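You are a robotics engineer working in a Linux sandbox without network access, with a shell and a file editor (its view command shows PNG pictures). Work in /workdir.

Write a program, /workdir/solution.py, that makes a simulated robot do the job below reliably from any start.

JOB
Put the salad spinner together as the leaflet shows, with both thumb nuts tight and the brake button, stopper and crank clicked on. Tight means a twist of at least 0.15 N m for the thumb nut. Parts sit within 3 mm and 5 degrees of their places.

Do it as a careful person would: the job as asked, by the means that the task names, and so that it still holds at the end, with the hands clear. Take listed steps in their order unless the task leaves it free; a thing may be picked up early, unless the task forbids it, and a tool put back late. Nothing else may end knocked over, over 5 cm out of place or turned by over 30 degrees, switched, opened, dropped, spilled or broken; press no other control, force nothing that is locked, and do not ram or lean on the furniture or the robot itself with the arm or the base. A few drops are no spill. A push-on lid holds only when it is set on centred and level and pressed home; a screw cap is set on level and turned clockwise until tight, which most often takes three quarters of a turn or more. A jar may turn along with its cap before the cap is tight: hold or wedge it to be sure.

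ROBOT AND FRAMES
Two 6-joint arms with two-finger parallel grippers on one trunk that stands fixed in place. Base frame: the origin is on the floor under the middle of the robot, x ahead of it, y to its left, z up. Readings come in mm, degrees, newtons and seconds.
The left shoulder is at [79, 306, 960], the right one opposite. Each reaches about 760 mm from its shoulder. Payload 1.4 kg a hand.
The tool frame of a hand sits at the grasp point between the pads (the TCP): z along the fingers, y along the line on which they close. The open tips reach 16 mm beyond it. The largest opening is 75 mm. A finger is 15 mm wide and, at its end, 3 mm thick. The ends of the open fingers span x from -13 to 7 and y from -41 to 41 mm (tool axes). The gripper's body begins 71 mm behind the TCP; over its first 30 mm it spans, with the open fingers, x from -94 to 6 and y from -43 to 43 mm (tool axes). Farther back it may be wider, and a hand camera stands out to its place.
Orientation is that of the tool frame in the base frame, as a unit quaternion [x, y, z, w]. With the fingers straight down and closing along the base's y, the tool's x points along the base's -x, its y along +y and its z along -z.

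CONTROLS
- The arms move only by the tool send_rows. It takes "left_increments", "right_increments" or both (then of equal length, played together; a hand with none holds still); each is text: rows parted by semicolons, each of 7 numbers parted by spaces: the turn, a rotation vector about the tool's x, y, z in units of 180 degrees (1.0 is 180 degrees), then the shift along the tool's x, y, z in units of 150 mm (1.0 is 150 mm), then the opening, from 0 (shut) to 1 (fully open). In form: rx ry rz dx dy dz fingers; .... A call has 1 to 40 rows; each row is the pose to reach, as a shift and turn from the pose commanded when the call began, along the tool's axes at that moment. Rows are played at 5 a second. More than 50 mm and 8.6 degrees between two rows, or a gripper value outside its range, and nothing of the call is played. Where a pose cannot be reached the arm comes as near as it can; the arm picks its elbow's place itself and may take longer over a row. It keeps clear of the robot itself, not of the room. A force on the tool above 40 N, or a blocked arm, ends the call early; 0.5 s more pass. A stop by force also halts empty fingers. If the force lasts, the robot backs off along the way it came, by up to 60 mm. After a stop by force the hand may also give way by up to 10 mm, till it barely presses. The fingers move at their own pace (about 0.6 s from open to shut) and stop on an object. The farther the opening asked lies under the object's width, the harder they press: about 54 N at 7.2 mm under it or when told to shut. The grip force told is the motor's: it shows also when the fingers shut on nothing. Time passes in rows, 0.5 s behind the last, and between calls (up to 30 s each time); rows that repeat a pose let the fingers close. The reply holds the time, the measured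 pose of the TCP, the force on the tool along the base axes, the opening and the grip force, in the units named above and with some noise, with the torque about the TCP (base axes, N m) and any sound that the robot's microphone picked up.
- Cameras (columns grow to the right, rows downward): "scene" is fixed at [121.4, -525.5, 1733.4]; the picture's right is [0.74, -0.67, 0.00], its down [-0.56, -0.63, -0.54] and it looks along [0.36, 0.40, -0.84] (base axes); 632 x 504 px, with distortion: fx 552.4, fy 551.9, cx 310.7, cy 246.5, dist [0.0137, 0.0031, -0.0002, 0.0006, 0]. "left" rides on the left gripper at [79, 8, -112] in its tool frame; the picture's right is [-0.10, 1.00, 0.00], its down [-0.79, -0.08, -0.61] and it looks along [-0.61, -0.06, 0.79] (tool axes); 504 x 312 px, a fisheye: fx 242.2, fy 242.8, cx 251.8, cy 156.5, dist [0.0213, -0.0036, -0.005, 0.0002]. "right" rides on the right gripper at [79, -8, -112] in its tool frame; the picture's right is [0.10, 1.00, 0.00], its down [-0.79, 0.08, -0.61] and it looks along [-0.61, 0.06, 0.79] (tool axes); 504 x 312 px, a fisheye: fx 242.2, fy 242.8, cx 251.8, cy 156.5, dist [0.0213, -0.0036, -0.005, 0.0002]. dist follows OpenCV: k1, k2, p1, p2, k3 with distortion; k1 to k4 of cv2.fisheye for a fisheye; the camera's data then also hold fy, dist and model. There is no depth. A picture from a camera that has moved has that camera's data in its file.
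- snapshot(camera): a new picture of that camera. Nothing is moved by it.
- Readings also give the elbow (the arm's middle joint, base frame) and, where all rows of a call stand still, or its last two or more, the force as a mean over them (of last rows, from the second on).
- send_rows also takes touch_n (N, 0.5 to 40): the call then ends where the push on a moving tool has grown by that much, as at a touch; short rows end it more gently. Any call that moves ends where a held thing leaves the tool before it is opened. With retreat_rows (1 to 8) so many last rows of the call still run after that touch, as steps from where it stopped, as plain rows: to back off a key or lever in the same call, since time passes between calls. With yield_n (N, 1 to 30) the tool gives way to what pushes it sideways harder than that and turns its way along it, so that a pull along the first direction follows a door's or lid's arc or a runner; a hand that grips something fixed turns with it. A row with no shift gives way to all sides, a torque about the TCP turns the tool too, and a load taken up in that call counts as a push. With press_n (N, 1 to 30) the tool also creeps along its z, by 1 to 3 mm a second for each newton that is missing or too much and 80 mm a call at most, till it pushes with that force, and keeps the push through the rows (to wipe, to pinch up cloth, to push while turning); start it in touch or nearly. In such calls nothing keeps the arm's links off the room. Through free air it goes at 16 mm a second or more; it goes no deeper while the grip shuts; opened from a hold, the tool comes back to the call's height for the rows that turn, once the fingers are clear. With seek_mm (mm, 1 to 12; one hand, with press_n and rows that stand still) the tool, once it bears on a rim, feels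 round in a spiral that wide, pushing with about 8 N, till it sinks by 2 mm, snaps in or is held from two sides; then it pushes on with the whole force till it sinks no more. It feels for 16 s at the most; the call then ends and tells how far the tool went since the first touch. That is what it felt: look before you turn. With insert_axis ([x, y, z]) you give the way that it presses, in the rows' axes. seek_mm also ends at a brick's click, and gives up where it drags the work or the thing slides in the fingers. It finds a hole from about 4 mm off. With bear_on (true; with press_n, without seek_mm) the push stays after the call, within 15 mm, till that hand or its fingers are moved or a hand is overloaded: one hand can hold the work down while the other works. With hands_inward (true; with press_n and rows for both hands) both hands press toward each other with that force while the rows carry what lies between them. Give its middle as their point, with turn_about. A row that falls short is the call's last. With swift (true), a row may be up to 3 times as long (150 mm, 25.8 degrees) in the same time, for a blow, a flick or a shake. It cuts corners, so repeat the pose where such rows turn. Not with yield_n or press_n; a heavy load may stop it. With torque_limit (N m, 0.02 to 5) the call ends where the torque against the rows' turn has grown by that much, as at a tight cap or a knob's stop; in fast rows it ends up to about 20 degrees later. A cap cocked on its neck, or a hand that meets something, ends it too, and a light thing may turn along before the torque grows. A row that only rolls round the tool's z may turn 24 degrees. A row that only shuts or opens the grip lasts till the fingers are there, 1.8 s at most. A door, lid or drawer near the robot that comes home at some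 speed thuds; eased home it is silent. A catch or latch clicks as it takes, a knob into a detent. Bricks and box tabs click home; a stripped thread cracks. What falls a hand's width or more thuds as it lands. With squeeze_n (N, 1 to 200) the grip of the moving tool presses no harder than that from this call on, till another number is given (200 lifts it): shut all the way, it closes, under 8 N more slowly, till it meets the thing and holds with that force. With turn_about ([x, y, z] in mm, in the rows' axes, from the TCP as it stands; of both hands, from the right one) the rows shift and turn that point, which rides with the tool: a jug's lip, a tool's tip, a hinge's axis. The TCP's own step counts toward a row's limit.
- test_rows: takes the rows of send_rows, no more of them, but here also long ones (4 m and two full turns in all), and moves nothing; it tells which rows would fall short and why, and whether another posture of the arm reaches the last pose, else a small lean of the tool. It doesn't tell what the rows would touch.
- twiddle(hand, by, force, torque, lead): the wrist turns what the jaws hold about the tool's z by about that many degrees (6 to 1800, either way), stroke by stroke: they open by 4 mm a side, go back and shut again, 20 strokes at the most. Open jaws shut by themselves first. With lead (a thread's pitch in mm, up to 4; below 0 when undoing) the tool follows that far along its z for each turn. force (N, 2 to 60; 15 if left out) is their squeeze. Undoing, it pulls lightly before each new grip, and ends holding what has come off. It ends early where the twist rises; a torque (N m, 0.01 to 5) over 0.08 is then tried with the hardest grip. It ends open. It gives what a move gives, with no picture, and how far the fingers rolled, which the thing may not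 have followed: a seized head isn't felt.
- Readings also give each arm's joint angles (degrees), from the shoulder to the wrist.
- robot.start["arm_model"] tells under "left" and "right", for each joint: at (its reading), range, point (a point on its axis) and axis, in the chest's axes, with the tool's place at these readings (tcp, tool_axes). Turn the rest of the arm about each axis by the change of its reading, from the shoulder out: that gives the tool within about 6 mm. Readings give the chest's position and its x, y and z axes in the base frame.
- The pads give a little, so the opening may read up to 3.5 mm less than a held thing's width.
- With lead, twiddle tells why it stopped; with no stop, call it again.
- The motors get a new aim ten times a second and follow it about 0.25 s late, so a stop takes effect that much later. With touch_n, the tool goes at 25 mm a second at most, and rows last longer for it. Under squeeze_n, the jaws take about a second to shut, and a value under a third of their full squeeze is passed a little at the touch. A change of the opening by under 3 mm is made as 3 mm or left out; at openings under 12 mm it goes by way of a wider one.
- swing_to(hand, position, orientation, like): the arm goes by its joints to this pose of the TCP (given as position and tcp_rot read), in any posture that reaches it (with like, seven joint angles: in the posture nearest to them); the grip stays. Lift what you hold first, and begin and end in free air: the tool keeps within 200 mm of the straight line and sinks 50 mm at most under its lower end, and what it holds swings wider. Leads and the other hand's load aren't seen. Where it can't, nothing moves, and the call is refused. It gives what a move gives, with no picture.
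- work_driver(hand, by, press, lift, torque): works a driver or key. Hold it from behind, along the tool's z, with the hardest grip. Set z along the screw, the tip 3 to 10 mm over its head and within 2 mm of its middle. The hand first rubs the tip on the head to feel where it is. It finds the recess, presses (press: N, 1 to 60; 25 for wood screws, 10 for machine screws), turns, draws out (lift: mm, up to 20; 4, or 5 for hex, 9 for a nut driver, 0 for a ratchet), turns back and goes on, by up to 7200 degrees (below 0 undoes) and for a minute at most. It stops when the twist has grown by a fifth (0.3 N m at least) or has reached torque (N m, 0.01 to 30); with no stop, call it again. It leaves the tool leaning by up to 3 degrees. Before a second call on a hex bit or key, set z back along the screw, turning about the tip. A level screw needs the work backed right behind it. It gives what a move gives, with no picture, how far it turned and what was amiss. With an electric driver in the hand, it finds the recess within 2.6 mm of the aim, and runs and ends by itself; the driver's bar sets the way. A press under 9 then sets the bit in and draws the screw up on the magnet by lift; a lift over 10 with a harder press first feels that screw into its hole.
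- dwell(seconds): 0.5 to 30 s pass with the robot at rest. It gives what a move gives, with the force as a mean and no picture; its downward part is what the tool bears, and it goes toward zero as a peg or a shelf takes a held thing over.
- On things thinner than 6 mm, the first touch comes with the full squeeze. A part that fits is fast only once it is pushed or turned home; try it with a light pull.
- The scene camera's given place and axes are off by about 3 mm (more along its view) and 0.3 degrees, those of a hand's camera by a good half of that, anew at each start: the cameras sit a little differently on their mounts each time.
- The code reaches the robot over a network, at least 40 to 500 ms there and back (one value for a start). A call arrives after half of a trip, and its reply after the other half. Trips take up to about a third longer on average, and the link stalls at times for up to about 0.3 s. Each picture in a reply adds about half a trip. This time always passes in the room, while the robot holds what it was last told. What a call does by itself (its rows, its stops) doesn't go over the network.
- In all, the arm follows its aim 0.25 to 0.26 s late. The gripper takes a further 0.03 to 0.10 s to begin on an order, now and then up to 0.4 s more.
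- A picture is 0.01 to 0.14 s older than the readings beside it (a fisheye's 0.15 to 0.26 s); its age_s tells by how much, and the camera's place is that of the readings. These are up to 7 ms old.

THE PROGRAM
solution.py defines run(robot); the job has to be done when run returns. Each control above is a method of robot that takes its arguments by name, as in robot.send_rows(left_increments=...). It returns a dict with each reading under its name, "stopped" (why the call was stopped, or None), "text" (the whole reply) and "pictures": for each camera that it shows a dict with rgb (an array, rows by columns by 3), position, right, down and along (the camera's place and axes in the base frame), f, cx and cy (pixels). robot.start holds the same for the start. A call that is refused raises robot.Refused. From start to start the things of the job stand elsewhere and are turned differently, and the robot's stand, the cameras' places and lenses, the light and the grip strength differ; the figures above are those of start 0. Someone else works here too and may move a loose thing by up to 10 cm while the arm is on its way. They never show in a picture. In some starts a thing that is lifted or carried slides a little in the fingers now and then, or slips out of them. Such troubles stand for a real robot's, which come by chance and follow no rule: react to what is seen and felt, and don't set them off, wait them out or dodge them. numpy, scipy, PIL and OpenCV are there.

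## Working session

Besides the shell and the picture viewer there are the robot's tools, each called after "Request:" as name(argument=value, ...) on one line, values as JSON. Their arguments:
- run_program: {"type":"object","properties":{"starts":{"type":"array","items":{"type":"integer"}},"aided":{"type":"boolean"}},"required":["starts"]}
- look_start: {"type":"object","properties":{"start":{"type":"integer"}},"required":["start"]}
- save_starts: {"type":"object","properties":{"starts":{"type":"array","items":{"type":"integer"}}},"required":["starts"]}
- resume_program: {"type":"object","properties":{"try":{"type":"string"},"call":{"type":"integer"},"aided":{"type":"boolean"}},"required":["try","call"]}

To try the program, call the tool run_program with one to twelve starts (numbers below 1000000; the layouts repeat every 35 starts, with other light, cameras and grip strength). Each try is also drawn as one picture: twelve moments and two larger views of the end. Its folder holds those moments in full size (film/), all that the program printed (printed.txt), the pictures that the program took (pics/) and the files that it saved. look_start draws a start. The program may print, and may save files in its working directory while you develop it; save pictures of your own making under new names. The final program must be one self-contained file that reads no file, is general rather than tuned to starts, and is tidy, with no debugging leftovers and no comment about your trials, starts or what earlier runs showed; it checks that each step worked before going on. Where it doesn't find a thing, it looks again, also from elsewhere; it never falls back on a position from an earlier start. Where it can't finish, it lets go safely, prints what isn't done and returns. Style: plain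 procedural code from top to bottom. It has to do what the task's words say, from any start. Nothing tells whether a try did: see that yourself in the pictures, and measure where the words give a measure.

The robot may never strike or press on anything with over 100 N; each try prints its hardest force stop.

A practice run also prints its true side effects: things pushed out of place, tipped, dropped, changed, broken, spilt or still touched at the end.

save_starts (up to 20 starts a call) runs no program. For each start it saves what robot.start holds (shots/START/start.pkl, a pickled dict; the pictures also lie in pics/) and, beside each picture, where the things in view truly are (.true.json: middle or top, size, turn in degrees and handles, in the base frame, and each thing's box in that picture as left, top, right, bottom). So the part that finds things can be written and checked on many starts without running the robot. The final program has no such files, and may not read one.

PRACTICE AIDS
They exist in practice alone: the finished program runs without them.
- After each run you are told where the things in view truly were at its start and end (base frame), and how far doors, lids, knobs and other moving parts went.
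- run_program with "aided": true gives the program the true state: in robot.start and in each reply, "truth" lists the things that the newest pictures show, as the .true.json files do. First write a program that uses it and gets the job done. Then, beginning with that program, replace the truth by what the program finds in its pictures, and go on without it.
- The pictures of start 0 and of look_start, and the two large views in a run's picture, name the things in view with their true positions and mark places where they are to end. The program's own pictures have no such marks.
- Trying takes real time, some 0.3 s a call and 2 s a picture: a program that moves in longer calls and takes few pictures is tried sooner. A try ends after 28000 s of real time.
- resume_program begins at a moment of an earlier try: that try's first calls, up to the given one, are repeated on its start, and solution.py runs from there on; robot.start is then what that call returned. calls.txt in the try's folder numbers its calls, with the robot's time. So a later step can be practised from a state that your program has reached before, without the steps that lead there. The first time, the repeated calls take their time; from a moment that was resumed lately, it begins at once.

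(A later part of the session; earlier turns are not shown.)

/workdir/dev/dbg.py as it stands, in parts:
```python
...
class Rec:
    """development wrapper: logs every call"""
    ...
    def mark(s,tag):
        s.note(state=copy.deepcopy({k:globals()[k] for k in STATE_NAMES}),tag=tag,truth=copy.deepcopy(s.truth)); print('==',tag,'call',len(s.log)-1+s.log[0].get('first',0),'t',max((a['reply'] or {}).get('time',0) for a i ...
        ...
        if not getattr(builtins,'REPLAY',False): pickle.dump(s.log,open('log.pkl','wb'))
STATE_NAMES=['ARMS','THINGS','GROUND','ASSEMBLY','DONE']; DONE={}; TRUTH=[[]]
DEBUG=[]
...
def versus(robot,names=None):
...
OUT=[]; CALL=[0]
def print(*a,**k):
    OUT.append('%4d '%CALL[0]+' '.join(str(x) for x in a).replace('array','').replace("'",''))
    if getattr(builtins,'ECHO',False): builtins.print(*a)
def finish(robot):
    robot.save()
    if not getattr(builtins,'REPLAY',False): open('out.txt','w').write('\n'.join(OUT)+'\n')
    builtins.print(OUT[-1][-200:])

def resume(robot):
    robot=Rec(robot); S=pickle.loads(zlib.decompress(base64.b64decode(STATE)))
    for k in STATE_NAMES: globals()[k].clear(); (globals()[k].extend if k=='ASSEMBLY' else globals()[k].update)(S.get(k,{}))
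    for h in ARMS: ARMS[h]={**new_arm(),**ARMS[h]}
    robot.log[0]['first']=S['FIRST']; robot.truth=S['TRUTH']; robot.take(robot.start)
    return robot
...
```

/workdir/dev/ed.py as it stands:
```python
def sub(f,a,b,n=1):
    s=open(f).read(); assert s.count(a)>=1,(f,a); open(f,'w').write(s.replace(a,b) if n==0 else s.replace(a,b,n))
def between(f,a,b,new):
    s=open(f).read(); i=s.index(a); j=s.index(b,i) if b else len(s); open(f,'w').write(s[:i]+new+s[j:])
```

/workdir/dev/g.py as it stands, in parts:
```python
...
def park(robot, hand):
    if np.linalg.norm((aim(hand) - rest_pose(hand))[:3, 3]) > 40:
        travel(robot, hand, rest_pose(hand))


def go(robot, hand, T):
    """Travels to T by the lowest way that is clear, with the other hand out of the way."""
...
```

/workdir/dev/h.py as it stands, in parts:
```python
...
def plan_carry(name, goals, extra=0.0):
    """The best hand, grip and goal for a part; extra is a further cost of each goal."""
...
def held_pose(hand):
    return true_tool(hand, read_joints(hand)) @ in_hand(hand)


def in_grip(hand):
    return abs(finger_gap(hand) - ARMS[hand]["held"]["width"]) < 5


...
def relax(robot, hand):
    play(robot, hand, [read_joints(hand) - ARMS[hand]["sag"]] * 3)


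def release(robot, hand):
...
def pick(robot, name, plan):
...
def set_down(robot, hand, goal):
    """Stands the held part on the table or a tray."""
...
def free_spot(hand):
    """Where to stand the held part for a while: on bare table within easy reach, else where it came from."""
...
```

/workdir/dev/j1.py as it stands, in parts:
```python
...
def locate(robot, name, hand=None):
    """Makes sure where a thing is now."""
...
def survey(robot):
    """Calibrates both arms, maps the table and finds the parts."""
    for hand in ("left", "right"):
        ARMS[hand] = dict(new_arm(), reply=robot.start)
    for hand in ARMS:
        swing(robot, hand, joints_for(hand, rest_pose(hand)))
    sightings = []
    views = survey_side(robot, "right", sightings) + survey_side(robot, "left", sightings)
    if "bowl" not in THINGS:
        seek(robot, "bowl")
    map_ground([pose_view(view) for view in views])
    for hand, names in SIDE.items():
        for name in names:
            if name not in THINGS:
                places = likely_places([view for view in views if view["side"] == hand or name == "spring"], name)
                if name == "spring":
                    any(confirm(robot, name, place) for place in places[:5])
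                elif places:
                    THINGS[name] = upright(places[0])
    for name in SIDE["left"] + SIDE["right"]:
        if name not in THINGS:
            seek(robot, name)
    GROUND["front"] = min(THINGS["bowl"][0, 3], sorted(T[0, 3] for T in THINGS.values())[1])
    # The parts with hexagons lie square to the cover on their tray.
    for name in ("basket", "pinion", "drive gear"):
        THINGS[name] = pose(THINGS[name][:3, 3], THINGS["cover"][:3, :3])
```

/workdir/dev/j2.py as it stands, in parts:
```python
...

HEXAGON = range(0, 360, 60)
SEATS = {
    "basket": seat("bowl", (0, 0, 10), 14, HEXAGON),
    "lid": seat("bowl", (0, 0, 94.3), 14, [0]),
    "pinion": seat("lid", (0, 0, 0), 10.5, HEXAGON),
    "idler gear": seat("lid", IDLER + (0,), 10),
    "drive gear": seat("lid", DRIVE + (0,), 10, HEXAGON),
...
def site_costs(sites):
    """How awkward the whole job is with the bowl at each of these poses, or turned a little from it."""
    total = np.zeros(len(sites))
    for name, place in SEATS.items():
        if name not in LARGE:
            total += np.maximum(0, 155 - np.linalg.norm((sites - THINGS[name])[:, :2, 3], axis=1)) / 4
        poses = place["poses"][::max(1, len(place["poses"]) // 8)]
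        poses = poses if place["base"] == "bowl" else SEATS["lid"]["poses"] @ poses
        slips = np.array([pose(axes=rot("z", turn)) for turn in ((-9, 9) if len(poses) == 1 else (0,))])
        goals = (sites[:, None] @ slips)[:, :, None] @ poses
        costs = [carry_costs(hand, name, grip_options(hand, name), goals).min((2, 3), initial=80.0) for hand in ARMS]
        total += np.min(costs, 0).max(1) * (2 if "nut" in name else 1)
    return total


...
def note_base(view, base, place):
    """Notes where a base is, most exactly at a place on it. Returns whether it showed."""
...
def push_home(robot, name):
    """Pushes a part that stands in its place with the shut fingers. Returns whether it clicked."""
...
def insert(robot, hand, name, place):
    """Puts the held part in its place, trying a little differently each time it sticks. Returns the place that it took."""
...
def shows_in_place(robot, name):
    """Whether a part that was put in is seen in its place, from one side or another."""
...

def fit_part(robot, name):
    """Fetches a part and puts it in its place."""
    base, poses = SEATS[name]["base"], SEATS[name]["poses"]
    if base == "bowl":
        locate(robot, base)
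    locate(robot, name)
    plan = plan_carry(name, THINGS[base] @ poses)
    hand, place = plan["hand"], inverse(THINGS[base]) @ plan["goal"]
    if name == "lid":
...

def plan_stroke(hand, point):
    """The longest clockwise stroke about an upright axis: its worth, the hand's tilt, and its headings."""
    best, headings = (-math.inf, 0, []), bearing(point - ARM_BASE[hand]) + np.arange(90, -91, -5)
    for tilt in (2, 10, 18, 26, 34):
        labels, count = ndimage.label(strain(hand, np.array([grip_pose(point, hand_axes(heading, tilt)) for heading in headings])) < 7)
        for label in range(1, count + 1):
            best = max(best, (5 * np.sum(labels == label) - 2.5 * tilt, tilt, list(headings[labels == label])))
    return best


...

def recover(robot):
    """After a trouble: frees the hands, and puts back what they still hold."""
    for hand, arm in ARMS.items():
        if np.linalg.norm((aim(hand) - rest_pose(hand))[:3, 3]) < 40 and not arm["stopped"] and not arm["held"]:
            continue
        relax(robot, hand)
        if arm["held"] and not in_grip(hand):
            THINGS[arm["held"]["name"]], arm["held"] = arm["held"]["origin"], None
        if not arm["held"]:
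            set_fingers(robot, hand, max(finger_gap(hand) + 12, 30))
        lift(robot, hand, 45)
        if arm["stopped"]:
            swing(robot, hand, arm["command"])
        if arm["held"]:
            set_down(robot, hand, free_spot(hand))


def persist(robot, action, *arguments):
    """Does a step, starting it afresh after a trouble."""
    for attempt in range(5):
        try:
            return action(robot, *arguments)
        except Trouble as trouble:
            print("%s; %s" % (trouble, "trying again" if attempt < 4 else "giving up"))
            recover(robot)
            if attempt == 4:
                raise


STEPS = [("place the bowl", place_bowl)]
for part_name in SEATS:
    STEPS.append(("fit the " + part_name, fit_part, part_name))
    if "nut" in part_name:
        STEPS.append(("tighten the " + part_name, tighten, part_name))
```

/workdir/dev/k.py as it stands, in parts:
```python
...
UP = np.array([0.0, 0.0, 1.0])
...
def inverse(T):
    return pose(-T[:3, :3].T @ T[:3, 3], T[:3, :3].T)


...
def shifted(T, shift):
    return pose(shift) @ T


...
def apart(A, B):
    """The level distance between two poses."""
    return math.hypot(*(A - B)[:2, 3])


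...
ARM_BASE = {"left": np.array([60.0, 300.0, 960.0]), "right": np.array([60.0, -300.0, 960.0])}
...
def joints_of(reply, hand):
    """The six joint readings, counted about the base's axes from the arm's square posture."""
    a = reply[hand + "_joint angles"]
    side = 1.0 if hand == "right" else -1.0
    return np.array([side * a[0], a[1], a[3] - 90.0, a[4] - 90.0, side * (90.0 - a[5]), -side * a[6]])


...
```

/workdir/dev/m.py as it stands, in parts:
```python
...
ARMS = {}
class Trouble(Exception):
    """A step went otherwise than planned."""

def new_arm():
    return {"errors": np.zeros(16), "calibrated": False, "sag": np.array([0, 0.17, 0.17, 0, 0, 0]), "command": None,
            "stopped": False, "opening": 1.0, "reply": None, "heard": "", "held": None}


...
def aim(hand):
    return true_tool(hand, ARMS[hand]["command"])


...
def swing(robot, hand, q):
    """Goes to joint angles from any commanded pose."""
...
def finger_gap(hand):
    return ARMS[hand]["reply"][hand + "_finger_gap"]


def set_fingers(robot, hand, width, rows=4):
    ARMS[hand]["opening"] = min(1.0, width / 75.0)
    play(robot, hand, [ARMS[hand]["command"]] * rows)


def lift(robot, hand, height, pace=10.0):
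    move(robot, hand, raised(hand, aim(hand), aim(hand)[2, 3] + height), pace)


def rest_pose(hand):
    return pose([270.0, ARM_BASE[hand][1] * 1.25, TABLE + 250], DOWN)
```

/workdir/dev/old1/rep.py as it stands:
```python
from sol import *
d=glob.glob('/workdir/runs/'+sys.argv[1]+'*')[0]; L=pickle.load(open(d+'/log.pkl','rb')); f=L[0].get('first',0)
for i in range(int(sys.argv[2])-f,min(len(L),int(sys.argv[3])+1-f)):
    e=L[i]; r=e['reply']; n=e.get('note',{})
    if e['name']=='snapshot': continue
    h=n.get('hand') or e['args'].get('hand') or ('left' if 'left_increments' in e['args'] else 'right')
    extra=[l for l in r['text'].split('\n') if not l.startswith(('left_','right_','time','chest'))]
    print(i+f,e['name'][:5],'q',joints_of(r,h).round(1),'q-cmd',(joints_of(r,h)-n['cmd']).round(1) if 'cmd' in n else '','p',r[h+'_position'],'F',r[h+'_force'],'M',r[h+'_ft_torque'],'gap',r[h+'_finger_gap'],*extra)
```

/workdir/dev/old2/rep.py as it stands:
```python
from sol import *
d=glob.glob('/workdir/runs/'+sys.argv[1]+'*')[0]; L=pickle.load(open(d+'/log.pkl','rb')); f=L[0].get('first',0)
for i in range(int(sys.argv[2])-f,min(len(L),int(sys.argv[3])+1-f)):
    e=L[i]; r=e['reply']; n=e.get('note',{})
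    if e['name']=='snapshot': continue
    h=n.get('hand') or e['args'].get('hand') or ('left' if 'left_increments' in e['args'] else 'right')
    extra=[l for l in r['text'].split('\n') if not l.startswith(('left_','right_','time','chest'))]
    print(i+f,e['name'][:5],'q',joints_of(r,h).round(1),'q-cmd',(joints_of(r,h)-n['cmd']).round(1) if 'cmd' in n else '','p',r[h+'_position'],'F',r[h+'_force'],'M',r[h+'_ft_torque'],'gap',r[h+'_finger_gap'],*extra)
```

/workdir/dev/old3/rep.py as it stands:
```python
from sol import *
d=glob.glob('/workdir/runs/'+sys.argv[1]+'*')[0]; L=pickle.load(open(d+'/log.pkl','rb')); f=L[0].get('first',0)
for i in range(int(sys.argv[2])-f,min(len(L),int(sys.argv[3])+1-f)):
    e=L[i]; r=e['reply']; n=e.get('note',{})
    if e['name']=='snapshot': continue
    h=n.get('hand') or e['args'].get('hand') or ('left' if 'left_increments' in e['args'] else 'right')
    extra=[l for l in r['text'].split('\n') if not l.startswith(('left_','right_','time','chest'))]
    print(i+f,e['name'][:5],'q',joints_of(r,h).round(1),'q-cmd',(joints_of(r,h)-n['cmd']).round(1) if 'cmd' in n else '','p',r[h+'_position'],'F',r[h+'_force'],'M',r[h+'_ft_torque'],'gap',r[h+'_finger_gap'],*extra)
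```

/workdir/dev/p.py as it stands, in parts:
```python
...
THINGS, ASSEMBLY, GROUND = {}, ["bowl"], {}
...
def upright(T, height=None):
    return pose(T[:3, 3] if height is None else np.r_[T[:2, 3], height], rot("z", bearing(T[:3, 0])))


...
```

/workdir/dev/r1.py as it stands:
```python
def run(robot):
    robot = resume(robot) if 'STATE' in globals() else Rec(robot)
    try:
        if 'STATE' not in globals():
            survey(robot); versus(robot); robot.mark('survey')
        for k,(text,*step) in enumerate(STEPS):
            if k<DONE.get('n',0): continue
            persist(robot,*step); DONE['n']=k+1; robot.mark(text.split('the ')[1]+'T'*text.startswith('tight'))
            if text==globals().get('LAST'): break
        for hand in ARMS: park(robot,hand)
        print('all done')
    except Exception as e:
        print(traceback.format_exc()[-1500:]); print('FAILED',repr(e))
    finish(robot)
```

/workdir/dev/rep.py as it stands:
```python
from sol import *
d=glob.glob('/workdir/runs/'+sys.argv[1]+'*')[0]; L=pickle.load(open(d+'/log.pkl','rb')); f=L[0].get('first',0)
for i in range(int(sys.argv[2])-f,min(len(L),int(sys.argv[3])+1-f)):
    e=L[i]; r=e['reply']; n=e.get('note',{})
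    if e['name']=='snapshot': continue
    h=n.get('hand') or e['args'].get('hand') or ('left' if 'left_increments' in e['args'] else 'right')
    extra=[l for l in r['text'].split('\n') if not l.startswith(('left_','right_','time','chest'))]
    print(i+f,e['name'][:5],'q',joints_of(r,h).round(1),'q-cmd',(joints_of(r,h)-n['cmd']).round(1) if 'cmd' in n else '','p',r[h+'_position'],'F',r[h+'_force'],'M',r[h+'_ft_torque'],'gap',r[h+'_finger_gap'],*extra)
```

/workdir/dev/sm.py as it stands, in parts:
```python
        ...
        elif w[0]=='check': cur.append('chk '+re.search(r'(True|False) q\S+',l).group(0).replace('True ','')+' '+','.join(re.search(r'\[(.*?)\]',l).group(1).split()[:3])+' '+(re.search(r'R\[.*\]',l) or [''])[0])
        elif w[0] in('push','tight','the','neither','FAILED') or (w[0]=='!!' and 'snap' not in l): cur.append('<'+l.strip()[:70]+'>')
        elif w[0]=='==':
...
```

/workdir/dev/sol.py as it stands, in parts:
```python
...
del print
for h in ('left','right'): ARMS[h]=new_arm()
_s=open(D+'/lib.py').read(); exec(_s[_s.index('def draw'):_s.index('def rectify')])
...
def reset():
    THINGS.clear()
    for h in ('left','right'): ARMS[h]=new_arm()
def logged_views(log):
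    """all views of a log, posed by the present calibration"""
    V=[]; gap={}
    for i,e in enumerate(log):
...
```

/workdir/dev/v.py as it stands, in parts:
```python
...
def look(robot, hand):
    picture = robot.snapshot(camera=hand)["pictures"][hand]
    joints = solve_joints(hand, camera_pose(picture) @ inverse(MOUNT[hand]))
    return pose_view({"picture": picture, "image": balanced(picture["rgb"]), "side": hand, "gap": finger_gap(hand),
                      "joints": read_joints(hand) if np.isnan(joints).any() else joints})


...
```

```bash
cd /workdir/dev; python3 - <<'EOF'
from ed import *
sub('j2.py','axis=1)) / 4\n','axis=1)) / 2.5\n')
between('j2.py','def fit_part','def plan_stroke','''def put_in(robot, name):
    """Fetches a part and puts it in its place."""
    base, poses = SEATS[name]["base"], SEATS[name]["poses"]
    bowl_open = base == "bowl" and ("lid" not in THINGS or apart(THINGS["lid"], THINGS["bowl"]) > 150)
    if bowl_open:
        locate(robot, "bowl")
    locate(robot, name)
    plan = plan_carry(name, THINGS[base] @ poses)
    hand, place = plan["hand"], inverse(THINGS[base]) @ plan["goal"]
    if name == "lid" and bowl_open:
        # The held lid hides the bowl, so the empty hand looks at it from where it will hold the lid.
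        ARMS[hand]["opening"] = 1.0
        go(robot, hand, shifted(plan["goal"] @ plan["hold"], UP * 30))
        view = look(robot, hand)
        if not any([note_base(view, other, np.eye(4)) for other in ("bowl", "basket")]):
            raise Trouble("the bowl doesn't show")
    pick(robot, name, plan)
    ARMS[hand]["heard"] = ""
    place = insert(robot, hand, name, place)
    if "snap" in ARMS[hand]["heard"]:
        CLICKED.add(name)
    release(robot, hand)
    THINGS[name] = THINGS[base] @ place
    ASSEMBLY.append(name)


def fit_part(robot, name):
    """Puts a part in its place and makes sure that it is there: by its click, else by looking."""
    if name not in ASSEMBLY:
        put_in(robot, name)
    if SEATS[name]["top"] and (name in CLICKED or push_home(robot, name)):
        return
    if not shows_in_place(robot, name):
        ASSEMBLY.remove(name)
        raise Trouble("the %s doesn't show in its place" % name)
    if SEATS[name]["top"]:
        raise Trouble("the %s didn't click" % name)
    if name == "lid":
        locate(robot, "lid")
        ASSEMBLY.remove("basket")
        del THINGS["basket"]


''')
sub('j2.py','''HEXAGON = range''','''CLICKED = set()
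HEXAGON = range''')
between('j2.py','def recover',None,'''def recover(robot):
    """After a trouble: frees the hands, and puts down what they still hold."""
    for hand, arm in ARMS.items():
        if np.linalg.norm((aim(hand) - rest_pose(hand))[:3, 3]) < 40 and not arm["stopped"] and not arm["held"]:
            continue
        relax(robot, hand)
        if arm["held"] and not in_grip(hand):
            THINGS[arm["held"]["name"]] = upright(held_pose(hand), arm["held"]["origin"][2, 3])
            arm["held"] = None
        if not arm["held"]:
            set_fingers(robot, hand, max(finger_gap(hand) + 12, 30))
        lift(robot, hand, 45)
        if arm["stopped"]:
            swing(robot, hand, arm["command"])
        if arm["held"]:
            set_down(robot, hand, free_spot(hand))


def persist(robot, action, *arguments):
    """Does a step, starting it afresh after a trouble. Returns whether it got done."""
    for attempt in range(6):
        try:
            if attempt:
                recover(robot)
            action(robot, *arguments)
            return True
        except (Trouble, robot.Refused) as trouble:
            print("trouble: %s" % trouble)
    return False


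def clear_hands(robot):
    recover(robot)
    for hand in ARMS:
        park(robot, hand)


def job_steps():
    steps = [("find the parts", survey), ("place the bowl", place_bowl)]
    for name in SEATS:
        steps.append(("fit the " + name, fit_part, name))
        if "nut" in name:
            steps.append(("tighten the " + name, tighten, name))
    return steps


def run(robot):
    ARMS.update({hand: new_arm(robot.start, hand) for hand in ARM_BASE})
    steps = job_steps()
    while steps and persist(robot, *steps[0][1:]):
        steps.pop(0)
    if not persist(robot, clear_hands):
        steps.append(("take the hands away",))
    print("not done: " + ", ".join(step[0] for step in steps) if steps else "the salad spinner is put together")
''')
sub('m.py','''def new_arm():
    return {"errors": np.zeros(16), "calibrated": False, "sag": np.array([0, 0.17, 0.17, 0, 0, 0]), "command": None,
            "stopped": False, "opening": 1.0, "reply": None, "heard": "", "held": None}''','''def new_arm(reply, hand):
    return {"errors": np.zeros(16), "calibrated": False, "sag": np.array([0, 0.17, 0.17, 0, 0, 0]), "reply": reply,
            "command": joints_of(reply, hand), "stopped": False, "opening": 1.0, "heard": "", "held": None}''')
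sub('j1.py','''    for hand in ("left", "right"):
        ARMS[hand] = dict(new_arm(), reply=robot.start)
    for hand in ARMS:
        swing(''','''    THINGS.clear()
    GROUND.clear()
    for hand in ARMS:
        ARMS[hand].update(errors=np.zeros(16), calibrated=False, opening=1.0)
        swing(''')
sub('sol.py','for h in (\'left\',\'right\'): ARMS[h]=new_arm()','for h in (\'left\',\'right\'): ARMS[h]=new_arm({h+"_joint angles":[0]*7},h)',0)
sub('dbg.py','''    for h in ARMS: ARMS[h]={**new_arm(),**ARMS[h]}\n''','')
sub('dbg.py',"STATE_NAMES=['ARMS','THINGS','GROUND','ASSEMBLY','DONE']","STATE_NAMES=['ARMS','THINGS','GROUND','ASSEMBLY','DONE','CLICKED']")
open('r1.py','w').write('''def run(robot):
    robot = resume(robot) if 'STATE' in globals() else Rec(robot)
    try:
        if 'STATE' not in globals(): ARMS.update({hand: new_arm(robot.start, hand) for hand in ARM_BASE})
        for k,(text,*step) in enumerate(job_steps()):
            if k<DONE.get('n',0): continue
            if not persist(robot,*step): persist(robot,clear_hands); raise Trouble(text)
            if k==0: versus(robot)
            DONE['n']=k+1; robot.mark(text.split('the ')[1]+'T'*text.startswith('tight'))
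            if text==globals().get('LAST'): break
        persist(robot,clear_hands)
        print('all done; troubles:',[l[:70] for l in OUT if 'trouble:' in l][:5])
    except Exception as e:
        print(traceback.format_exc()[-1500:]); print('FAILED',repr(e))
    finish(robot)
''')
sub('dbg.py','OUT[-1][-200:]','OUT[-1][-400:]')
sub('sm.py',"('push','tight','the','neither','FAILED')","('push','trouble:','FAILED')")
EOF
./mk.sh r1.py; python3 -c "
from sol import *
print(len(job_steps()))"
```

```text
16
```

Request:
run_program(starts=[35,57,43,54,64,53,41,48], aided=true)

```text
start 35: the program ran to its end; ended at 2572 s after 1106 calls; force stops 0; side effects: none; picture: runs/038_start35/film.png
truly, at the start (base frame, mm): spinner bowl middle [457.0, -131.0, 790.0], turned 178.0 degrees; spinner basket middle [624.0, 194.0, 792.0], turned -92.0 degrees; spinner lid middle [608.0, -388.0, 758.0], turned -97.0 degrees; yellow pinion middle [500.0, 234.0, 755.0], turned -92.0 degrees; blue idler gear middle [497.0, 164.0, 755.0], turned -92.0 degrees; white drive gear middle [494.0, 79.0, 766.0], turned -92.0 degrees; gear cover middle [619.0, 52.0, 753.0], turned -92.0 degrees; brake spring middle [620.0, -186.0, 753.0], turned 48.0 degrees; thumb nut middle [575.0, -531.0, 758.0], turned -97.0 degrees; thumb nut middle [517.0, -524.0, 758.0], turned -97.0 degrees; crank wheel middle [647.0, -540.0, 761.0], turned -97.0 degrees; brake button middle [475.0, -423.0, 754.0], turned -97.0 degrees; rinse stopper middle [468.0, -480.0, 754.0], turned -97.0 degrees; first spinner tray middle [576.0, 136.0, 748.0], turned -92.0 degrees
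truly, at the end (base frame, mm): spinner bowl middle [451.0, -97.0, 790.0], turned -153.0 degrees; spinner basket middle [454.0, -103.0, 798.0], turned -156.0 degrees; spinner lid middle [450.0, -97.0, 838.0], turned -153.0 degrees; yellow pinion middle [453.0, -103.0, 839.0], turned -156.0 degrees; blue idler gear middle [434.0, -112.0, 839.0], turned -113.0 degrees; white drive gear middle [405.0, -127.0, 850.0], turned -94.0 degrees; gear cover middle [429.0, -115.0, 843.0], turned -153.0 degrees; thumb nut middle [485.0, -138.0, 853.0], turned -85.0 degrees; thumb nut middle [443.0, -56.0, 853.0], turned -71.0 degrees; crank wheel middle [405.0, -127.0, 873.0], turned -36.0 degrees; brake button middle [501.0, -78.0, 854.0], turned -55.0 degrees; rinse stopper middle [396.0, -69.0, 845.0], turned -42.0 degrees; second spinner tray middle [574.0, -430.0, 747.0], turned -97.0 degrees
1106 all done; troubles: [  81 trouble: the spring wasnt found]

start 57: the program ran to its end; ended at 2627 s after 1088 calls; force stops 0; side effects: none; picture: runs/038_start57/film.png
truly, at the start (base frame, mm): spinner bowl middle [533.0, -6.0, 790.0], turned 102.0 degrees; spinner basket middle [614.0, 335.0, 792.0], turned -91.0 degrees; spinner lid middle [581.0, -288.0, 758.0], turned -88.0 degrees; yellow pinion middle [488.0, 372.0, 755.0], turned -91.0 degrees; blue idler gear middle [487.0, 302.0, 755.0], turned -91.0 degrees; white drive gear middle [486.0, 217.0, 766.0], turned -91.0 degrees; gear cover middle [612.0, 193.0, 753.0], turned -91.0 degrees; brake spring middle [409.0, -213.0, 753.0], turned 66.0 degrees; thumb nut middle [571.0, -434.0, 758.0], turned -88.0 degrees; thumb nut middle [513.0, -437.0, 758.0], turned -88.0 degrees; crank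 wheel middle [644.0, -432.0, 761.0], turned -88.0 degrees; brake button middle [455.0, -343.0, 754.0], turned -88.0 degrees; rinse stopper middle [457.0, -400.0, 754.0], turned -88.0 degrees; second spinner tray middle [555.0, -335.0, 747.0], turned -88.0 degrees; first spinner tray middle [567.0, 276.0, 748.0], turned -91.0 degrees
truly, at the end (base frame, mm): spinner bowl middle [460.0, -67.0, 790.0], turned -154.0 degrees; spinner basket middle [463.0, -72.0, 798.0], turned -153.0 degrees; spinner lid middle [460.0, -66.0, 838.0], turned -155.0 degrees; gear cover middle [438.0, -84.0, 843.0], turned -154.0 degrees; thumb nut middle [493.0, -108.0, 853.0], turned -75.0 degrees; thumb nut middle [454.0, -25.0, 853.0], turned -60.0 degrees; crank wheel middle [414.0, -95.0, 873.0], turned -33.0 degrees; brake button middle [512.0, -49.0, 854.0], turned -45.0 degrees; rinse stopper middle [406.0, -37.0, 845.0], turned -50.0 degrees; second spinner tray middle [554.0, -335.0, 747.0], turned -88.0 degrees; first spinner tray middle [567.0, 276.0, 748.0], turned -91.0 degrees
1088 all done; troubles: [  95 trouble: the left arm was stopped: stopped in row 12 (left hand):,  797 trouble: the spring isnt where it was,  845 trouble: the spring wasnt found,  886 trouble: the spring wasnt found,  929 trouble: the spring wasnt found]

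start 43: the program ran to its end; ended at 2297 s after 953 calls; force stops 0; side effects: none; picture: runs/038_start43/film.png
truly, at the start (base frame, mm): spinner bowl middle [524.0, -144.0, 790.0], turned -92.0 degrees; spinner basket middle [565.0, 217.0, 792.0], turned -93.0 degrees; spinner lid middle [523.0, -374.0, 758.0], turned -90.0 degrees; yellow pinion middle [441.0, 258.0, 755.0], turned -93.0 degrees; blue idler gear middle [438.0, 188.0, 755.0], turned -93.0 degrees; white drive gear middle [434.0, 103.0, 766.0], turned -93.0 degrees; gear cover middle [559.0, 75.0, 753.0], turned -93.0 degrees; brake spring middle [390.0, -204.0, 753.0], turned 62.0 degrees; thumb nut middle [507.0, -520.0, 758.0], turned -90.0 degrees; thumb nut middle [449.0, -520.0, 758.0], turned -90.0 degrees; crank wheel middle [580.0, -519.0, 761.0], turned -90.0 degrees; brake button middle [395.0, -425.0, 754.0], turned -90.0 degrees; rinse stopper middle [395.0, -482.0, 754.0], turned -90.0 degrees; first spinner tray middle [517.0, 159.0, 748.0], turned -93.0 degrees; second spinner tray middle [495.0, -420.0, 747.0], turned -90.0 degrees; green napkin middle [671.0, 457.0, 757.0], its own corners [[752.0, 519.0, 741.0], [696.0, 418.0, 741.0], [678.0, 311.0, 741.0], [560.0, 539.0, 741.0]], 40% lying open
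truly, at the end (base frame, mm): spinner bowl middle [402.0, -74.0, 790.0], turned -123.0 degrees; spinner basket middle [407.0, -78.0, 798.0], turned -123.0 degrees; spinner lid middle [401.0, -74.0, 838.0], turned -123.0 degrees; blue idler gear middle [394.0, -96.0, 839.0], turned -93.0 degrees; white drive gear middle [376.0, -123.0, 850.0], turned -126.0 degrees; gear cover middle [391.0, -100.0, 843.0], turned -123.0 degrees; thumb nut middle [374.0, -42.0, 853.0], turned -47.0 degrees; thumb nut middle [451.0, -93.0, 853.0], turned -58.0 degrees; crank wheel middle [376.0, -123.0, 873.0], turned -66.0 degrees; brake button middle [436.0, -33.0, 854.0], turned -34.0 degrees; rinse stopper middle [339.0, -77.0, 845.0], turned -17.0 degrees; second spinner tray middle [495.0, -420.0, 747.0], turned -90.0 degrees; first spinner tray middle [516.0, 157.0, 748.0], turned -92.0 degrees
 953 all done; troubles: []

start 54: the program ran to its end; ended at 1550 s after 611 calls; force stops 0; side effects: none; picture: runs/038_start54/film.png
truly, at the start (base frame, mm): spinner bowl middle [478.0, -144.0, 790.0], turned -90.0 degrees; spinner basket middle [514.0, 174.0, 792.0], turned -86.0 degrees; spinner lid middle [523.0, -454.0, 758.0], turned -88.0 degrees; yellow pinion middle [386.0, 201.0, 755.0], turned -86.0 degrees; blue idler gear middle [391.0, 131.0, 755.0], turned -86.0 degrees; white drive gear middle [396.0, 46.0, 766.0], turned -86.0 degrees; gear cover middle [523.0, 33.0, 753.0], turned -86.0 degrees; brake spring middle [377.0, -276.0, 753.0], turned -158.0 degrees; thumb nut middle [513.0, -600.0, 758.0], turned -88.0 degrees; thumb nut middle [455.0, -602.0, 758.0], turned -88.0 degrees; crank wheel middle [586.0, -598.0, 761.0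], turned -88.0 degrees; brake button middle [397.0, -509.0, 754.0], turned -88.0 degrees; rinse stopper middle [399.0, -566.0, 754.0], turned -88.0 degrees; first spinner tray middle [472.0, 112.0, 748.0], turned -86.0 degrees; second spinner tray middle [497.0, -501.0, 747.0], turned -88.0 degrees
truly, at the end (base frame, mm): spinner bowl middle [479.0, -142.0, 790.0], turned -92.0 degrees; spinner basket middle [485.0, -142.0, 798.0], turned -93.0 degrees; spinner lid middle [478.0, -142.0, 838.0], turned -91.0 degrees; yellow pinion middle [485.0, -142.0, 839.0], turned -153.0 degrees; blue idler gear middle [484.0, -164.0, 839.0], turned -61.0 degrees; white drive gear middle [483.0, -196.0, 850.0], turned -90.0 degrees; gear cover middle [483.0, -169.0, 843.0], turned -92.0 degrees; brake spring middle [377.0, -276.0, 753.0], turned -158.0 degrees; thumb nut middle [531.0, -131.0, 859.0], turned -32.0 degrees; thumb nut middle [454.0, -603.0, 758.0], turned -88.0 degrees; crank wheel middle [585.0, -598.0, 761.0], turned -88.0 degrees; brake button middle [397.0, -509.0, 754.0], turned -88.0 degrees; rinse stopper middle [399.0, -566.0, 754.0], turned -88.0 degrees; first spinner tray middle [472.0, 111.0, 748.0], turned -86.0 degrees; salad spinner leaflet middle [804.0, -232.0, 873.0], turned -107.0 degrees; green napkin middle [621.0, 408.0, 757.0], its own corners [[702.0, 469.0, 741.0], [646.0, 368.0, 741.0], [628.0, 262.0, 741.0], [509.0, 489.0, 741.0]], 40% lying open
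 611 FAILED Trouble(tighten the first nut)

start 64: the program ran to its end; ended at 351 s after 149 calls; force stops 0; side effects: none; picture: runs/038_start64/film.png
truly, at the start (base frame, mm): spinner bowl middle [408.0, -146.0, 790.0], turned 65.0 degrees; spinner basket middle [469.0, 197.0, 792.0], turned -90.0 degrees; spinner lid middle [480.0, -395.0, 758.0], turned -78.0 degrees; yellow pinion middle [343.0, 232.0, 755.0], turned -90.0 degrees; blue idler gear middle [343.0, 162.0, 755.0], turned -90.0 degrees; white drive gear middle [343.0, 77.0, 766.0], turned -90.0 degrees; gear cover middle [468.0, 55.0, 753.0], turned -90.0 degrees; brake spring middle [565.0, -233.0, 753.0], turned -15.0 degrees; thumb nut middle [494.0, -542.0, 758.0], turned -78.0 degrees; thumb nut middle [437.0, -553.0, 758.0], turned -78.0 degrees; crank wheel middle [565.0, -527.0, 761.0], turned -78.0 degrees; brake button middle [365.0, -471.0, 754.0], turned -78.0 degrees; rinse stopper middle [376.0, -527.0, 754.0], turned -78.0 degrees; first spinner tray middle [423.0, 137.0, 748.0], turned -90.0 degrees; second spinner tray middle [462.0, -446.0, 747.0], turned -78.0 degrees
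truly, at the end (base frame, mm): spinner bowl middle [357.0, -110.0, 790.0], turned 59.0 degrees; spinner basket middle [351.0, -106.0, 798.0], turned -121.0 degrees; spinner lid middle [480.0, -395.0, 758.0], turned -78.0 degrees; yellow pinion middle [343.0, 232.0, 755.0], turned -90.0 degrees; blue idler gear middle [343.0, 162.0, 755.0], turned -90.0 degrees; white drive gear middle [343.0, 77.0, 766.0], turned -90.0 degrees; gear cover middle [469.0, 55.0, 753.0], turned -90.0 degrees; brake spring middle [565.0, -233.0, 753.0], turned -15.0 degrees; thumb nut middle [494.0, -542.0, 758.0], turned -78.0 degrees; thumb nut middle [437.0, -553.0, 758.0], turned -78.0 degrees; crank wheel middle [565.0, -527.0, 761.0], turned -78.0 degrees; brake button middle [365.0, -471.0, 754.0], turned -78.0 degrees; rinse stopper middle [376.0, -527.0, 754.0], turned -78.0 degrees; second spinner tray middle [462.0, -446.0, 747.0], turned -78.0 degrees; first spinner tray middle [423.0, 137.0, 748.0], turned -90.0 degrees; green napkin middle [621.0, 408.0, 757.0], its own corners [[702.0, 469.0, 741.0], [646.0, 368.0, 741.0], [628.0, 262.0, 741.0], [509.0, 489.0, 741.0]], 40% lying open
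 149 FAILED Trouble(fit the basket)

start 53: the program ran to its end; ended at 2055 s after 895 calls; force stops 0; side effects: none; picture: runs/038_start53/film.png
truly, at the start (base frame, mm): spinner bowl middle [427.0, -169.0, 790.0], turned 172.0 degrees; spinner basket middle [417.0, 204.0, 792.0], turned -91.0 degrees; spinner lid middle [472.0, -394.0, 758.0], turned -92.0 degrees; yellow pinion middle [291.0, 241.0, 755.0], turned -91.0 degrees; blue idler gear middle [290.0, 171.0, 755.0], turned -91.0 degrees; white drive gear middle [289.0, 86.0, 766.0], turned -91.0 degrees; gear cover middle [415.0, 62.0, 753.0], turned -91.0 degrees; brake spring middle [288.0, -267.0, 753.0], turned 84.0 degrees; thumb nut middle [452.0, -539.0, 758.0], turned -92.0 degrees; thumb nut middle [394.0, -538.0, 758.0], turned -92.0 degrees; crank wheel middle [525.0, -542.0, 761.0], turned -92.0 degrees; brake button middle [343.0, -441.0, 754.0], turned -92.0 degrees; rinse stopper middle [342.0, -498.0, 754.0], turned -92.0 degrees; first spinner tray middle [370.0, 145.0, 748.0], turned -91.0 degrees; second spinner tray middle [443.0, -439.0, 747.0], turned -92.0 degrees; salad spinner leaflet middle [694.0, -50.0, 873.0], turned -88.0 degrees
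truly, at the end (base frame, mm): spinner bowl middle [333.0, -83.0, 790.0], turned 155.0 degrees; spinner basket middle [331.0, -89.0, 798.0], turned -145.0 degrees; spinner lid middle [333.0, -84.0, 838.0], turned 156.0 degrees; yellow pinion middle [331.0, -89.0, 839.0], turned -84.0 degrees; blue idler gear middle [311.0, -81.0, 839.0], turned -72.0 degrees; white drive gear middle [282.0, -68.0, 850.0], turned -139.0 degrees; gear cover middle [306.0, -79.0, 843.0], turned 155.0 degrees; thumb nut middle [361.0, -53.0, 853.0], turned -63.0 degrees; thumb nut middle [323.0, -137.0, 853.0], turned -67.0 degrees; crank wheel middle [282.0, -68.0, 873.0], turned -25.0 degrees; brake button middle [380.0, -112.0, 854.0], turned -42.0 degrees; rinse stopper middle [321.0, -24.0, 845.0], turned -11.0 degrees; second spinner tray middle [443.0, -439.0, 747.0], turned -92.0 degrees; first spinner tray middle [370.0, 145.0, 748.0], turned -91.0 degrees; green napkin middle [571.0, 407.0, 757.0], its own corners [[652.0, 469.0, 741.0], [596.0, 368.0, 741.0], [578.0, 261.0, 741.0], [460.0, 489.0, 741.0]], 40% lying open
 895 all done; troubles: []

start 41: the program ran to its end; ended at 1227 s after 659 calls; force stops 0; side effects: none; picture: runs/038_start41/film.png
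truly, at the start (base frame, mm): spinner bowl middle [417.0, 7.0, 790.0], turned -70.0 degrees; spinner basket middle [546.0, 345.0, 792.0], turned -90.0 degrees; spinner lid middle [566.0, -237.0, 758.0], turned -84.0 degrees; yellow pinion middle [420.0, 380.0, 755.0], turned -90.0 degrees; blue idler gear middle [420.0, 310.0, 755.0], turned -90.0 degrees; white drive gear middle [420.0, 225.0, 766.0], turned -90.0 degrees; gear cover middle [546.0, 203.0, 753.0], turned -90.0 degrees; brake spring middle [416.0, -196.0, 757.0], turned 53.0 degrees; thumb nut middle [565.0, -384.0, 758.0], turned -84.0 degrees; thumb nut middle [507.0, -390.0, 758.0], turned -84.0 degrees; crank wheel middle [637.0, -377.0, 761.0], turned -84.0 degrees; brake button middle [444.0, -300.0, 754.0], turned -84.0 degrees; rinse stopper middle [450.0, -357.0, 754.0], turned -84.0 degrees; first spinner tray middle [500.0, 285.0, 748.0], turned -90.0 degrees; second spinner tray middle [543.0, -286.0, 747.0], turned -84.0 degrees
truly, at the end (base frame, mm): spinner bowl middle [417.0, 7.0, 790.0], turned -70.0 degrees; spinner basket middle [546.0, 345.0, 792.0], turned -90.0 degrees; spinner lid middle [566.0, -237.0, 758.0], turned -84.0 degrees; yellow pinion middle [420.0, 380.0, 755.0], turned -90.0 degrees; blue idler gear middle [420.0, 310.0, 755.0], turned -90.0 degrees; white drive gear middle [420.0, 225.0, 766.0], turned -90.0 degrees; gear cover middle [546.0, 203.0, 753.0], turned -90.0 degrees; brake spring middle [416.0, -196.0, 757.0], turned 53.0 degrees; thumb nut middle [565.0, -384.0, 758.0], turned -84.0 degrees; thumb nut middle [507.0, -390.0, 758.0], turned -84.0 degrees; crank wheel middle [637.0, -377.0, 761.0], turned -84.0 degrees; brake button middle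 [444.0, -300.0, 754.0], turned -84.0 degrees; rinse stopper middle [450.0, -357.0, 754.0], turned -84.0 degrees; first spinner tray middle [500.0, 285.0, 748.0], turned -90.0 degrees; second spinner tray middle [543.0, -286.0, 747.0], turned -84.0 degrees
 659 FAILED Trouble(find the parts)

start 48: the program ran to its end; ended at 2254 s after 936 calls; force stops 0; side effects: none; picture: runs/038_start48/film.png
truly, at the start (base frame, mm): spinner bowl middle [439.0, -28.0, 790.0], turned 17.0 degrees; spinner basket middle [432.0, 330.0, 792.0], turned -88.0 degrees; spinner lid middle [449.0, -287.0, 758.0], turned -93.0 degrees; yellow pinion middle [305.0, 361.0, 755.0], turned -88.0 degrees; blue idler gear middle [307.0, 291.0, 755.0], turned -88.0 degrees; white drive gear middle [309.0, 206.0, 766.0], turned -88.0 degrees; gear cover middle [436.0, 188.0, 753.0], turned -88.0 degrees; brake spring middle [306.0, -211.0, 757.0], turned -120.0 degrees; thumb nut middle [426.0, -432.0, 758.0], turned -93.0 degrees; thumb nut middle [368.0, -429.0, 758.0], turned -93.0 degrees; crank wheel middle [499.0, -436.0, 761.0], turned -93.0 degrees; brake button middle [319.0, -331.0, 754.0], turned -93.0 degrees; rinse stopper middle [316.0, -388.0, 754.0], turned -93.0 degrees; first spinner tray middle [387.0, 269.0, 748.0], turned -88.0 degrees; second spinner tray middle [419.0, -331.0, 747.0], turned -93.0 degrees
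truly, at the end (base frame, mm): spinner bowl middle [305.0, -39.0, 790.0], turned -49.0 degrees; spinner basket middle [310.0, -35.0, 798.0], turned -168.0 degrees; spinner lid middle [306.0, -39.0, 838.0], turned -49.0 degrees; white drive gear middle [346.0, -75.0, 850.0], turned -114.0 degrees; gear cover middle [329.0, -55.0, 843.0], turned -49.0 degrees; brake spring middle [275.0, 6.0, 847.0], turned -79.0 degrees; thumb nut middle [337.0, 5.0, 853.0], turned -48.0 degrees; thumb nut middle [268.0, -56.0, 853.0], turned -56.0 degrees; crank wheel middle [346.0, -75.0, 873.0], turned -49.0 degrees; brake button middle [275.0, 6.0, 854.0], turned -7.0 degrees; rinse stopper middle [292.0, -99.0, 845.0], turned -37.0 degrees; second spinner tray middle [419.0, -331.0, 747.0], turned -93.0 degrees; first spinner tray middle [387.0, 269.0, 748.0], turned -88.0 degrees; green napkin middle [571.0, 558.0, 757.0], its own corners [[652.0, 619.0, 741.0], [596.0, 518.0, 741.0], [578.0, 412.0, 741.0], [459.0, 639.0, 741.0]], 40% lying open
 936 all done; troubles: []
```

```bash
cd /workdir/dev; cat > sm2.py <<'EOF'
"""sm2.py RUN: only the lines that are out of the ordinary"""
import subprocess,sys,re
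for l in subprocess.run(['python3','sm.py']+sys.argv[1:],capture_output=True,text=True).stdout.split('\n'):
    lows=[float(x) for x in re.findall(r'low(-?\d+\.?\d*)',l)]
    if l.startswith('#') or '<' in l or l.count(' h')>1 or l.count('chk')>1 or any(x<-2.5 or x>2 for x in lows): print(l[:int(300)])
EOF
python3 sm2.py 038
```

```text
##### 038_start35
parts      132 <81 trouble: the spring wasnt found>
cover      401 l c12.3 t32 low1.1 q0.95 rel(-0.1 3.1 1.7) h16.7 h0.4 chk q0.87 -0.2,-1.,0.8 R[0.3 1.5 -1.0 y-1 t0]
spring     987 r c3.5 t24 low0.4 q0.55 rel(-3.9 -3.8 3.0) h18.0 h15.4 h12.4 h10.6 h13.1 h16.6 h18.1 h18.3 h18.9 h-2.1 chk q0.69 -5.3,-1.1,-0. R[-0.1 -0.1 -3.0 y-167 t0] chk q0.65 -1.3,-3.5,-0. R[-0.1 -0.1 -3.0 y-167 t0]
##### 038_start41
... <105 trouble: the spring wasnt found> <219 trouble: the spring wasnt found> <325 trouble: the spring wasnt found> <439 trouble: the spring wasnt found> <543 trouble: the spring wasnt found> <655 trouble: the spring wasnt found> <659 FAILED Trouble(find the parts)>
##### 038_start43
button     858 r c1.0 t16 low0.3 q0.65 rel(-0.3 -0.2 0.1) h8.0 h7.4 h7.9 h-0.3
stopper    913 r c0.0 t0 low-1.5 q0.91 rel(0.0 -0.4 -0.5) h5.2 h-0.7
##### 038_start48
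lid        232 r c0.1 t0 low0.1 q0.75 rel(1.1 -1.6 0.7) h5.6 h5.2 h5.5 h4.3 h5.2 h1.1 chk q0.79 2.4,-0.9,0. R[0.8 0.7 1.2 y-1 t0]
##### 038_start53
spring     793 r c0.3 t0 low-0.6 q0.47 rel(1.5 2.6 -2.6) h12.5 h12.2 h1.0 chk q0.71 0.4,-1.2,-0. R[-0.9 0.1 -3.0 y-5 t0]
##### 038_start54
lid        401 r c1.2 t16 low0.7 <105   !! stopped in row 8 (right hand): the held thing left the tool; > <105 trouble: the right arm was stopped: stopped in row 8 (right hand):> r c1.2 t16 low0.2 q0.76 rel(-0.7 -1.3 1.6) h6.4 h6.3 h6.3 h7.0 h6.6 h6.2 h22.1 h5.5 h6.4 h6.3 h6.1 h5.2 <348 trouble: the
... <586 trouble: the right arm cant reach its aim> <589 trouble: the right arm cant reach its aim> <592 trouble: the right arm cant reach its aim> <595 trouble: the right arm cant reach its aim> <597 trouble: the right arm cant reach its aim> <599 trouble: the right arm cant reach its aim> <601 tro
##### 038_start57
basket     142 l c4.1 t32 low0.5 <95   !! stopped in row 12 (left hand): the held thing left the tool; t> <95 trouble: the left arm was stopped: stopped in row 12 (left hand): t> l c4.1 t32 low-0.4 q0.64 rel() h0.6 chk q0.85 -0.3,-1.4,2.1 R[1.1 -0.1 1.0 y2 t0]
idler gear 271 l c11.6 t40 low0.8 q0.89 rel(-1.2 0.1 2.0) h9.7 h-0.5 chk q0.79 -0.9,0.4,-0. R[-0.4 0.3 -1.0 y78 t0]
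spring     977 r c2.3 t24 <797 trouble: the spring isnt where it was> <845 trouble: the spring wasnt found> <886 trouble: the spring wasnt found> <929 trouble: the spring wasnt found> r c2.3 t24 low-1.1 q0.48 rel(-2.6 0.8 1.6) h2.1 chk q0.45 0.5,-1.9,-0. R[-0.3 0.3 -3.0 y-130 t0] chk q0.70 0.2,-3.,-
##### 038_start64
... l c1.3 t16 low0.7 q0.71 rel(-0.4 1.6 -0.1) h-0.9 chk False q0.88 -2.,2.3,-2.6 R[0.3 0.9 1.0 y180 t0] chk False q0.75 -1.3,3.1,-2.6 R[0.3 0.9 1.0 y180 t0] chk False q0.83 -1.,3.,-3.1 R[0.3 0.9 1.0 y180 t0] <112 trouble: the basket doesnt show in its place> <119 trouble: the right hand finds no pl
```

```bash
cd /workdir/dev; awk '$1>=86 && $1<=112' /workdir/runs/038_start57/out.txt | cut -c1-190; python3 rep.py 038_start57 94 96 | cut -c1-420; echo; awk '$1>=98 && $1<=150' /workdir/runs/038_start54/out.txt | grep -v -E "off|arrive" | cut -c1-190;  python3 rep.py 038_start54 104 105 | cut -c1-420
```

```text
  87   pick look basket q0.83 [ 0.   2.7  0.7  0.  -0.3 -0. ] E[1.1 3.4 -1.5 y0 t0]
  89   pick look basket q0.81 [-0.3  0.1 -0.2  0.1 -0.2  0. ] E[0.8 3.5 -1.7 y0 t0]
  91     arrive [ 0.5 -1.   0.1]
  91     off [-0.51  0.95] [-7.1  0.1  0.8 -0. ]
  93   lowered 2 [ 0.6 -1.1  0.5 -0.  -0.  -0.1] [-2.1, -0.2, 0.9]
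  95   !! stopped in row 12 (left hand): the held thing left the tool; the commanded pose is now the measured one None
  95 trouble: the left arm was stopped: stopped in row 12 (left hand): the held thing left the tool; the commanded pose is now the measured one
 102   look bowl right (q0.87, ([ 0. ,  0.1, -0.8,  0.1, -0. ,  0. ]), E[1.2 0.7 0.2 y0 t0])
 105   look basket left (q0.88, ([ 1.2, -1. , -0.2,  0.2, -0.4, -0. ]), E[1.2 1.0 -1.9 y2 t0])
 105 plan basket left cost 4.1 grip [ 0.  0. 55.] q [  3.  49. -14. -67.   1.  -2.] [-41.  50. -18. -63.  -8. -16.] tilt 32
 107   pick look basket q0.82 [-0.3  2.2  0.4  0.1 -0.2 -0. ] E[0.9 3.2 -1.6 y2 t0]
 109   pick look basket q0.82 [ 0.2 -0.4 -0.4  0.  -0.2  0. ] E[1.0 2.8 -2.0 y2 t0]
 110     off [1.59 0.4 ] [-6.  -0.1  0.4 -0.1]
 111     off [1.17 0.13] [-6.2 -0.1  0.5 -0.1]
94 send_ q [  3.3  50.1 -16.9 -65.4   0.7  -1.9] q-cmd [-0.1 -1.4 -0.   0.1 -0.   0. ] p [609.9, 335.0, 818.1] F [-2.1, -0.9, 1.7] M [0.09, 0.1, 0.03] gap 20.8 left joints allow a turn about the tool's z of: [120.0, -120.0]
95 send_ q [  3.3  47.1 -26.4 -51.3   0.7  -1.9] q-cmd [-0.1  0.8  2.1 -2.7 -0.   0. ] p [607.1, 334.6, 880.2] F [-0.7, 0.5, -1.4] M [0.01, -0.02, 0.03] gap 0.0 left joints allow a turn about the tool's z of: [120.0, -120.0] stopped in row 12 (left hand): the held thing left the tool; the commanded pose is now the measured one
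96 send_ q [  3.2  47.1 -26.4 -51.    0.8  -1.9] q-cmd [-0.1  0.2  0.1  0.3  0.1  0. ] p [605.5, 334.6, 879.1] F [0.2, -0.2, -0.6] M [-0.01, 0.0, 0.01] gap 0.0 left joints allow a turn about the tool's z of: [120.0, -120.0]

  98   pick look lid q0.83 [ 0.9  0.6 -0.1 -0.2  0.   0. ] E[-3.5 -3.0 -0.0 y-1 t0]
 100   pick look lid q0.84 [-0.1 -0.1 -0.2 -0.1 -0.   0.2] E[-3.6 -3.1 -0.2 y-1 t0]
 103   lowered 2 [ 0.6 -1.3  0.7 -0.3  0.1 -0.3] [-0.1, 0.0, 1.3]
 105   !! stopped in row 8 (right hand): the held thing left the tool; the commanded pose is now the measured one None
 105 trouble: the right arm was stopped: stopped in row 8 (right hand): the held thing left the tool; the commanded pose is now the measured one
 111   look bowl right (q0.65, ([ 0.9, -0.3, -4.1,  0.7,  0.5,  2.6]), E[4.0 -2.8 -3.9 y-3 t0])
 113   look lid right (q0.80, ([-1.3,  1.4,  0.1, -0.6,  0.3,  0.3]), E[-4.4 -4.6 -0.2 y-2 t0])
 113 plan lid right cost 1.2 grip [-54.   0.   3.] q [-13.  50. -11. -53.   6.  16.] [ 26.  46. -21. -38.  -5. -25.] tilt 16
 115   base bowl (q0.77, ([ 0. ,  0. ,  1.2,  0.2, -1. , -5.1]), E[4.0 -2.7 -2.7 y-8 t0])
 115   base basket (q0.79, ([-0.8,  0.7,  2.8,  0.1, -0.2, -0. ]), E[3.5 -2.1 -0.9 y-9 t0])
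 117   pick look lid q0.86 [ 1.   1.7 -0.1 -0.2  0.1  0.3] E[-3.4 -2.8 -0.3 y-1 t0]
 119   pick look lid q0.83 [-0.  -0.6  0.2 -0.3  0.1  0. ] E[-3.4 -3.4 -0.1 y-1 t0]
 122   lowered 1 [-1.6  0.2  0.2  0.1  0.4 -0.1] [-1.2, -0.2, 0.4]
 125   held lid q0.77 [ 0.1 -0.6  0.  -0.3 -0.   0.1] gap 21.1 E[-3.5 -3.3 -0.2 y-1 t2]
 127   held lid q0.74 [-0.   0.   0.   0.  -0.  -0.1] gap 21.1 E[3.1 -3.8 0.1 y-1 t1]
 129   held lid q0.76 [ 0.   0.  -0.   0.1 -0.1  0.1] gap 21.1 E[2.8 -3.4 0.7 y-1 t1]
 139   lowered 4 [-2.2  0.3 -3.5 -0.1  0.7  0. ] [-2.7, -1.3, 1.8]
 140     press 0 4.0 [-0.1  0.2  7.8  0.1  0.   0.2] F [0.7, 0.3, -2.0] 
 141     press 0 4.0 [ 0.2 -0.3  6.9  0.1 -0.1  0.2] F [0.5, 1.4, -1.1] 
 142     press 2 4.0 [ 0.5 -1.1  6.4  0.1 -0.1  0.1] F [0.1, -0.5, 1.2] 
 143     press 4 0.0 [-0.8 -1.3  6.2 -0.3  0.2  0.2] F [1.9, -0.4, 1.5] 
 144     rub [ 1.1 -0.6  6.5  0.  -0.4 -0.2]
 145     press 2 4.0 [ 0.3 -0.7  6.4 -0.1 -0.2 -0.2] F [0.8, -0.5, 2.6] 
 146     press 4 0.0 [-0.6 -1.1  6.4 -0.3 -0.  -0.1] F [1.6, -0.1, 2.0] 
 146   insert lid try 0 0 0 height 6.4
 150   held lid q0.77 [ 0.3 -0.4 -0.5  0.4  3.7  0.2] gap 21.1 E[2.1 -1.4 -0.2 y-1 t5]
104 send_ q [-12.6  52.6 -15.  -51.3   5.7  15.6] q-cmd [-0.  -1.2 -0.5  0.3 -0.3 -0.2] p [525.5, -399.2, 774.3] F [-0.9, -0.1, 2.9] M [0.09, 0.02, -0.02] gap 21.1 right joints allow a turn about the tool's z of: [140.0, -100.0]
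105 send_ q [-12.6  50.1 -18.  -43.9   5.7  15.6] q-cmd [-0.   0.9  0.1 -0.5 -0.3 -0.2] p [519.3, -397.8, 805.7] F [0.4, -0.1, -1.7] M [-0.01, 0.0, -0.02] gap 0.0 right joints allow a turn about the tool's z of: [140.0, -100.0] stopped in row 8 (right hand): the held thing left the tool; the commanded pose is now the measured one
```

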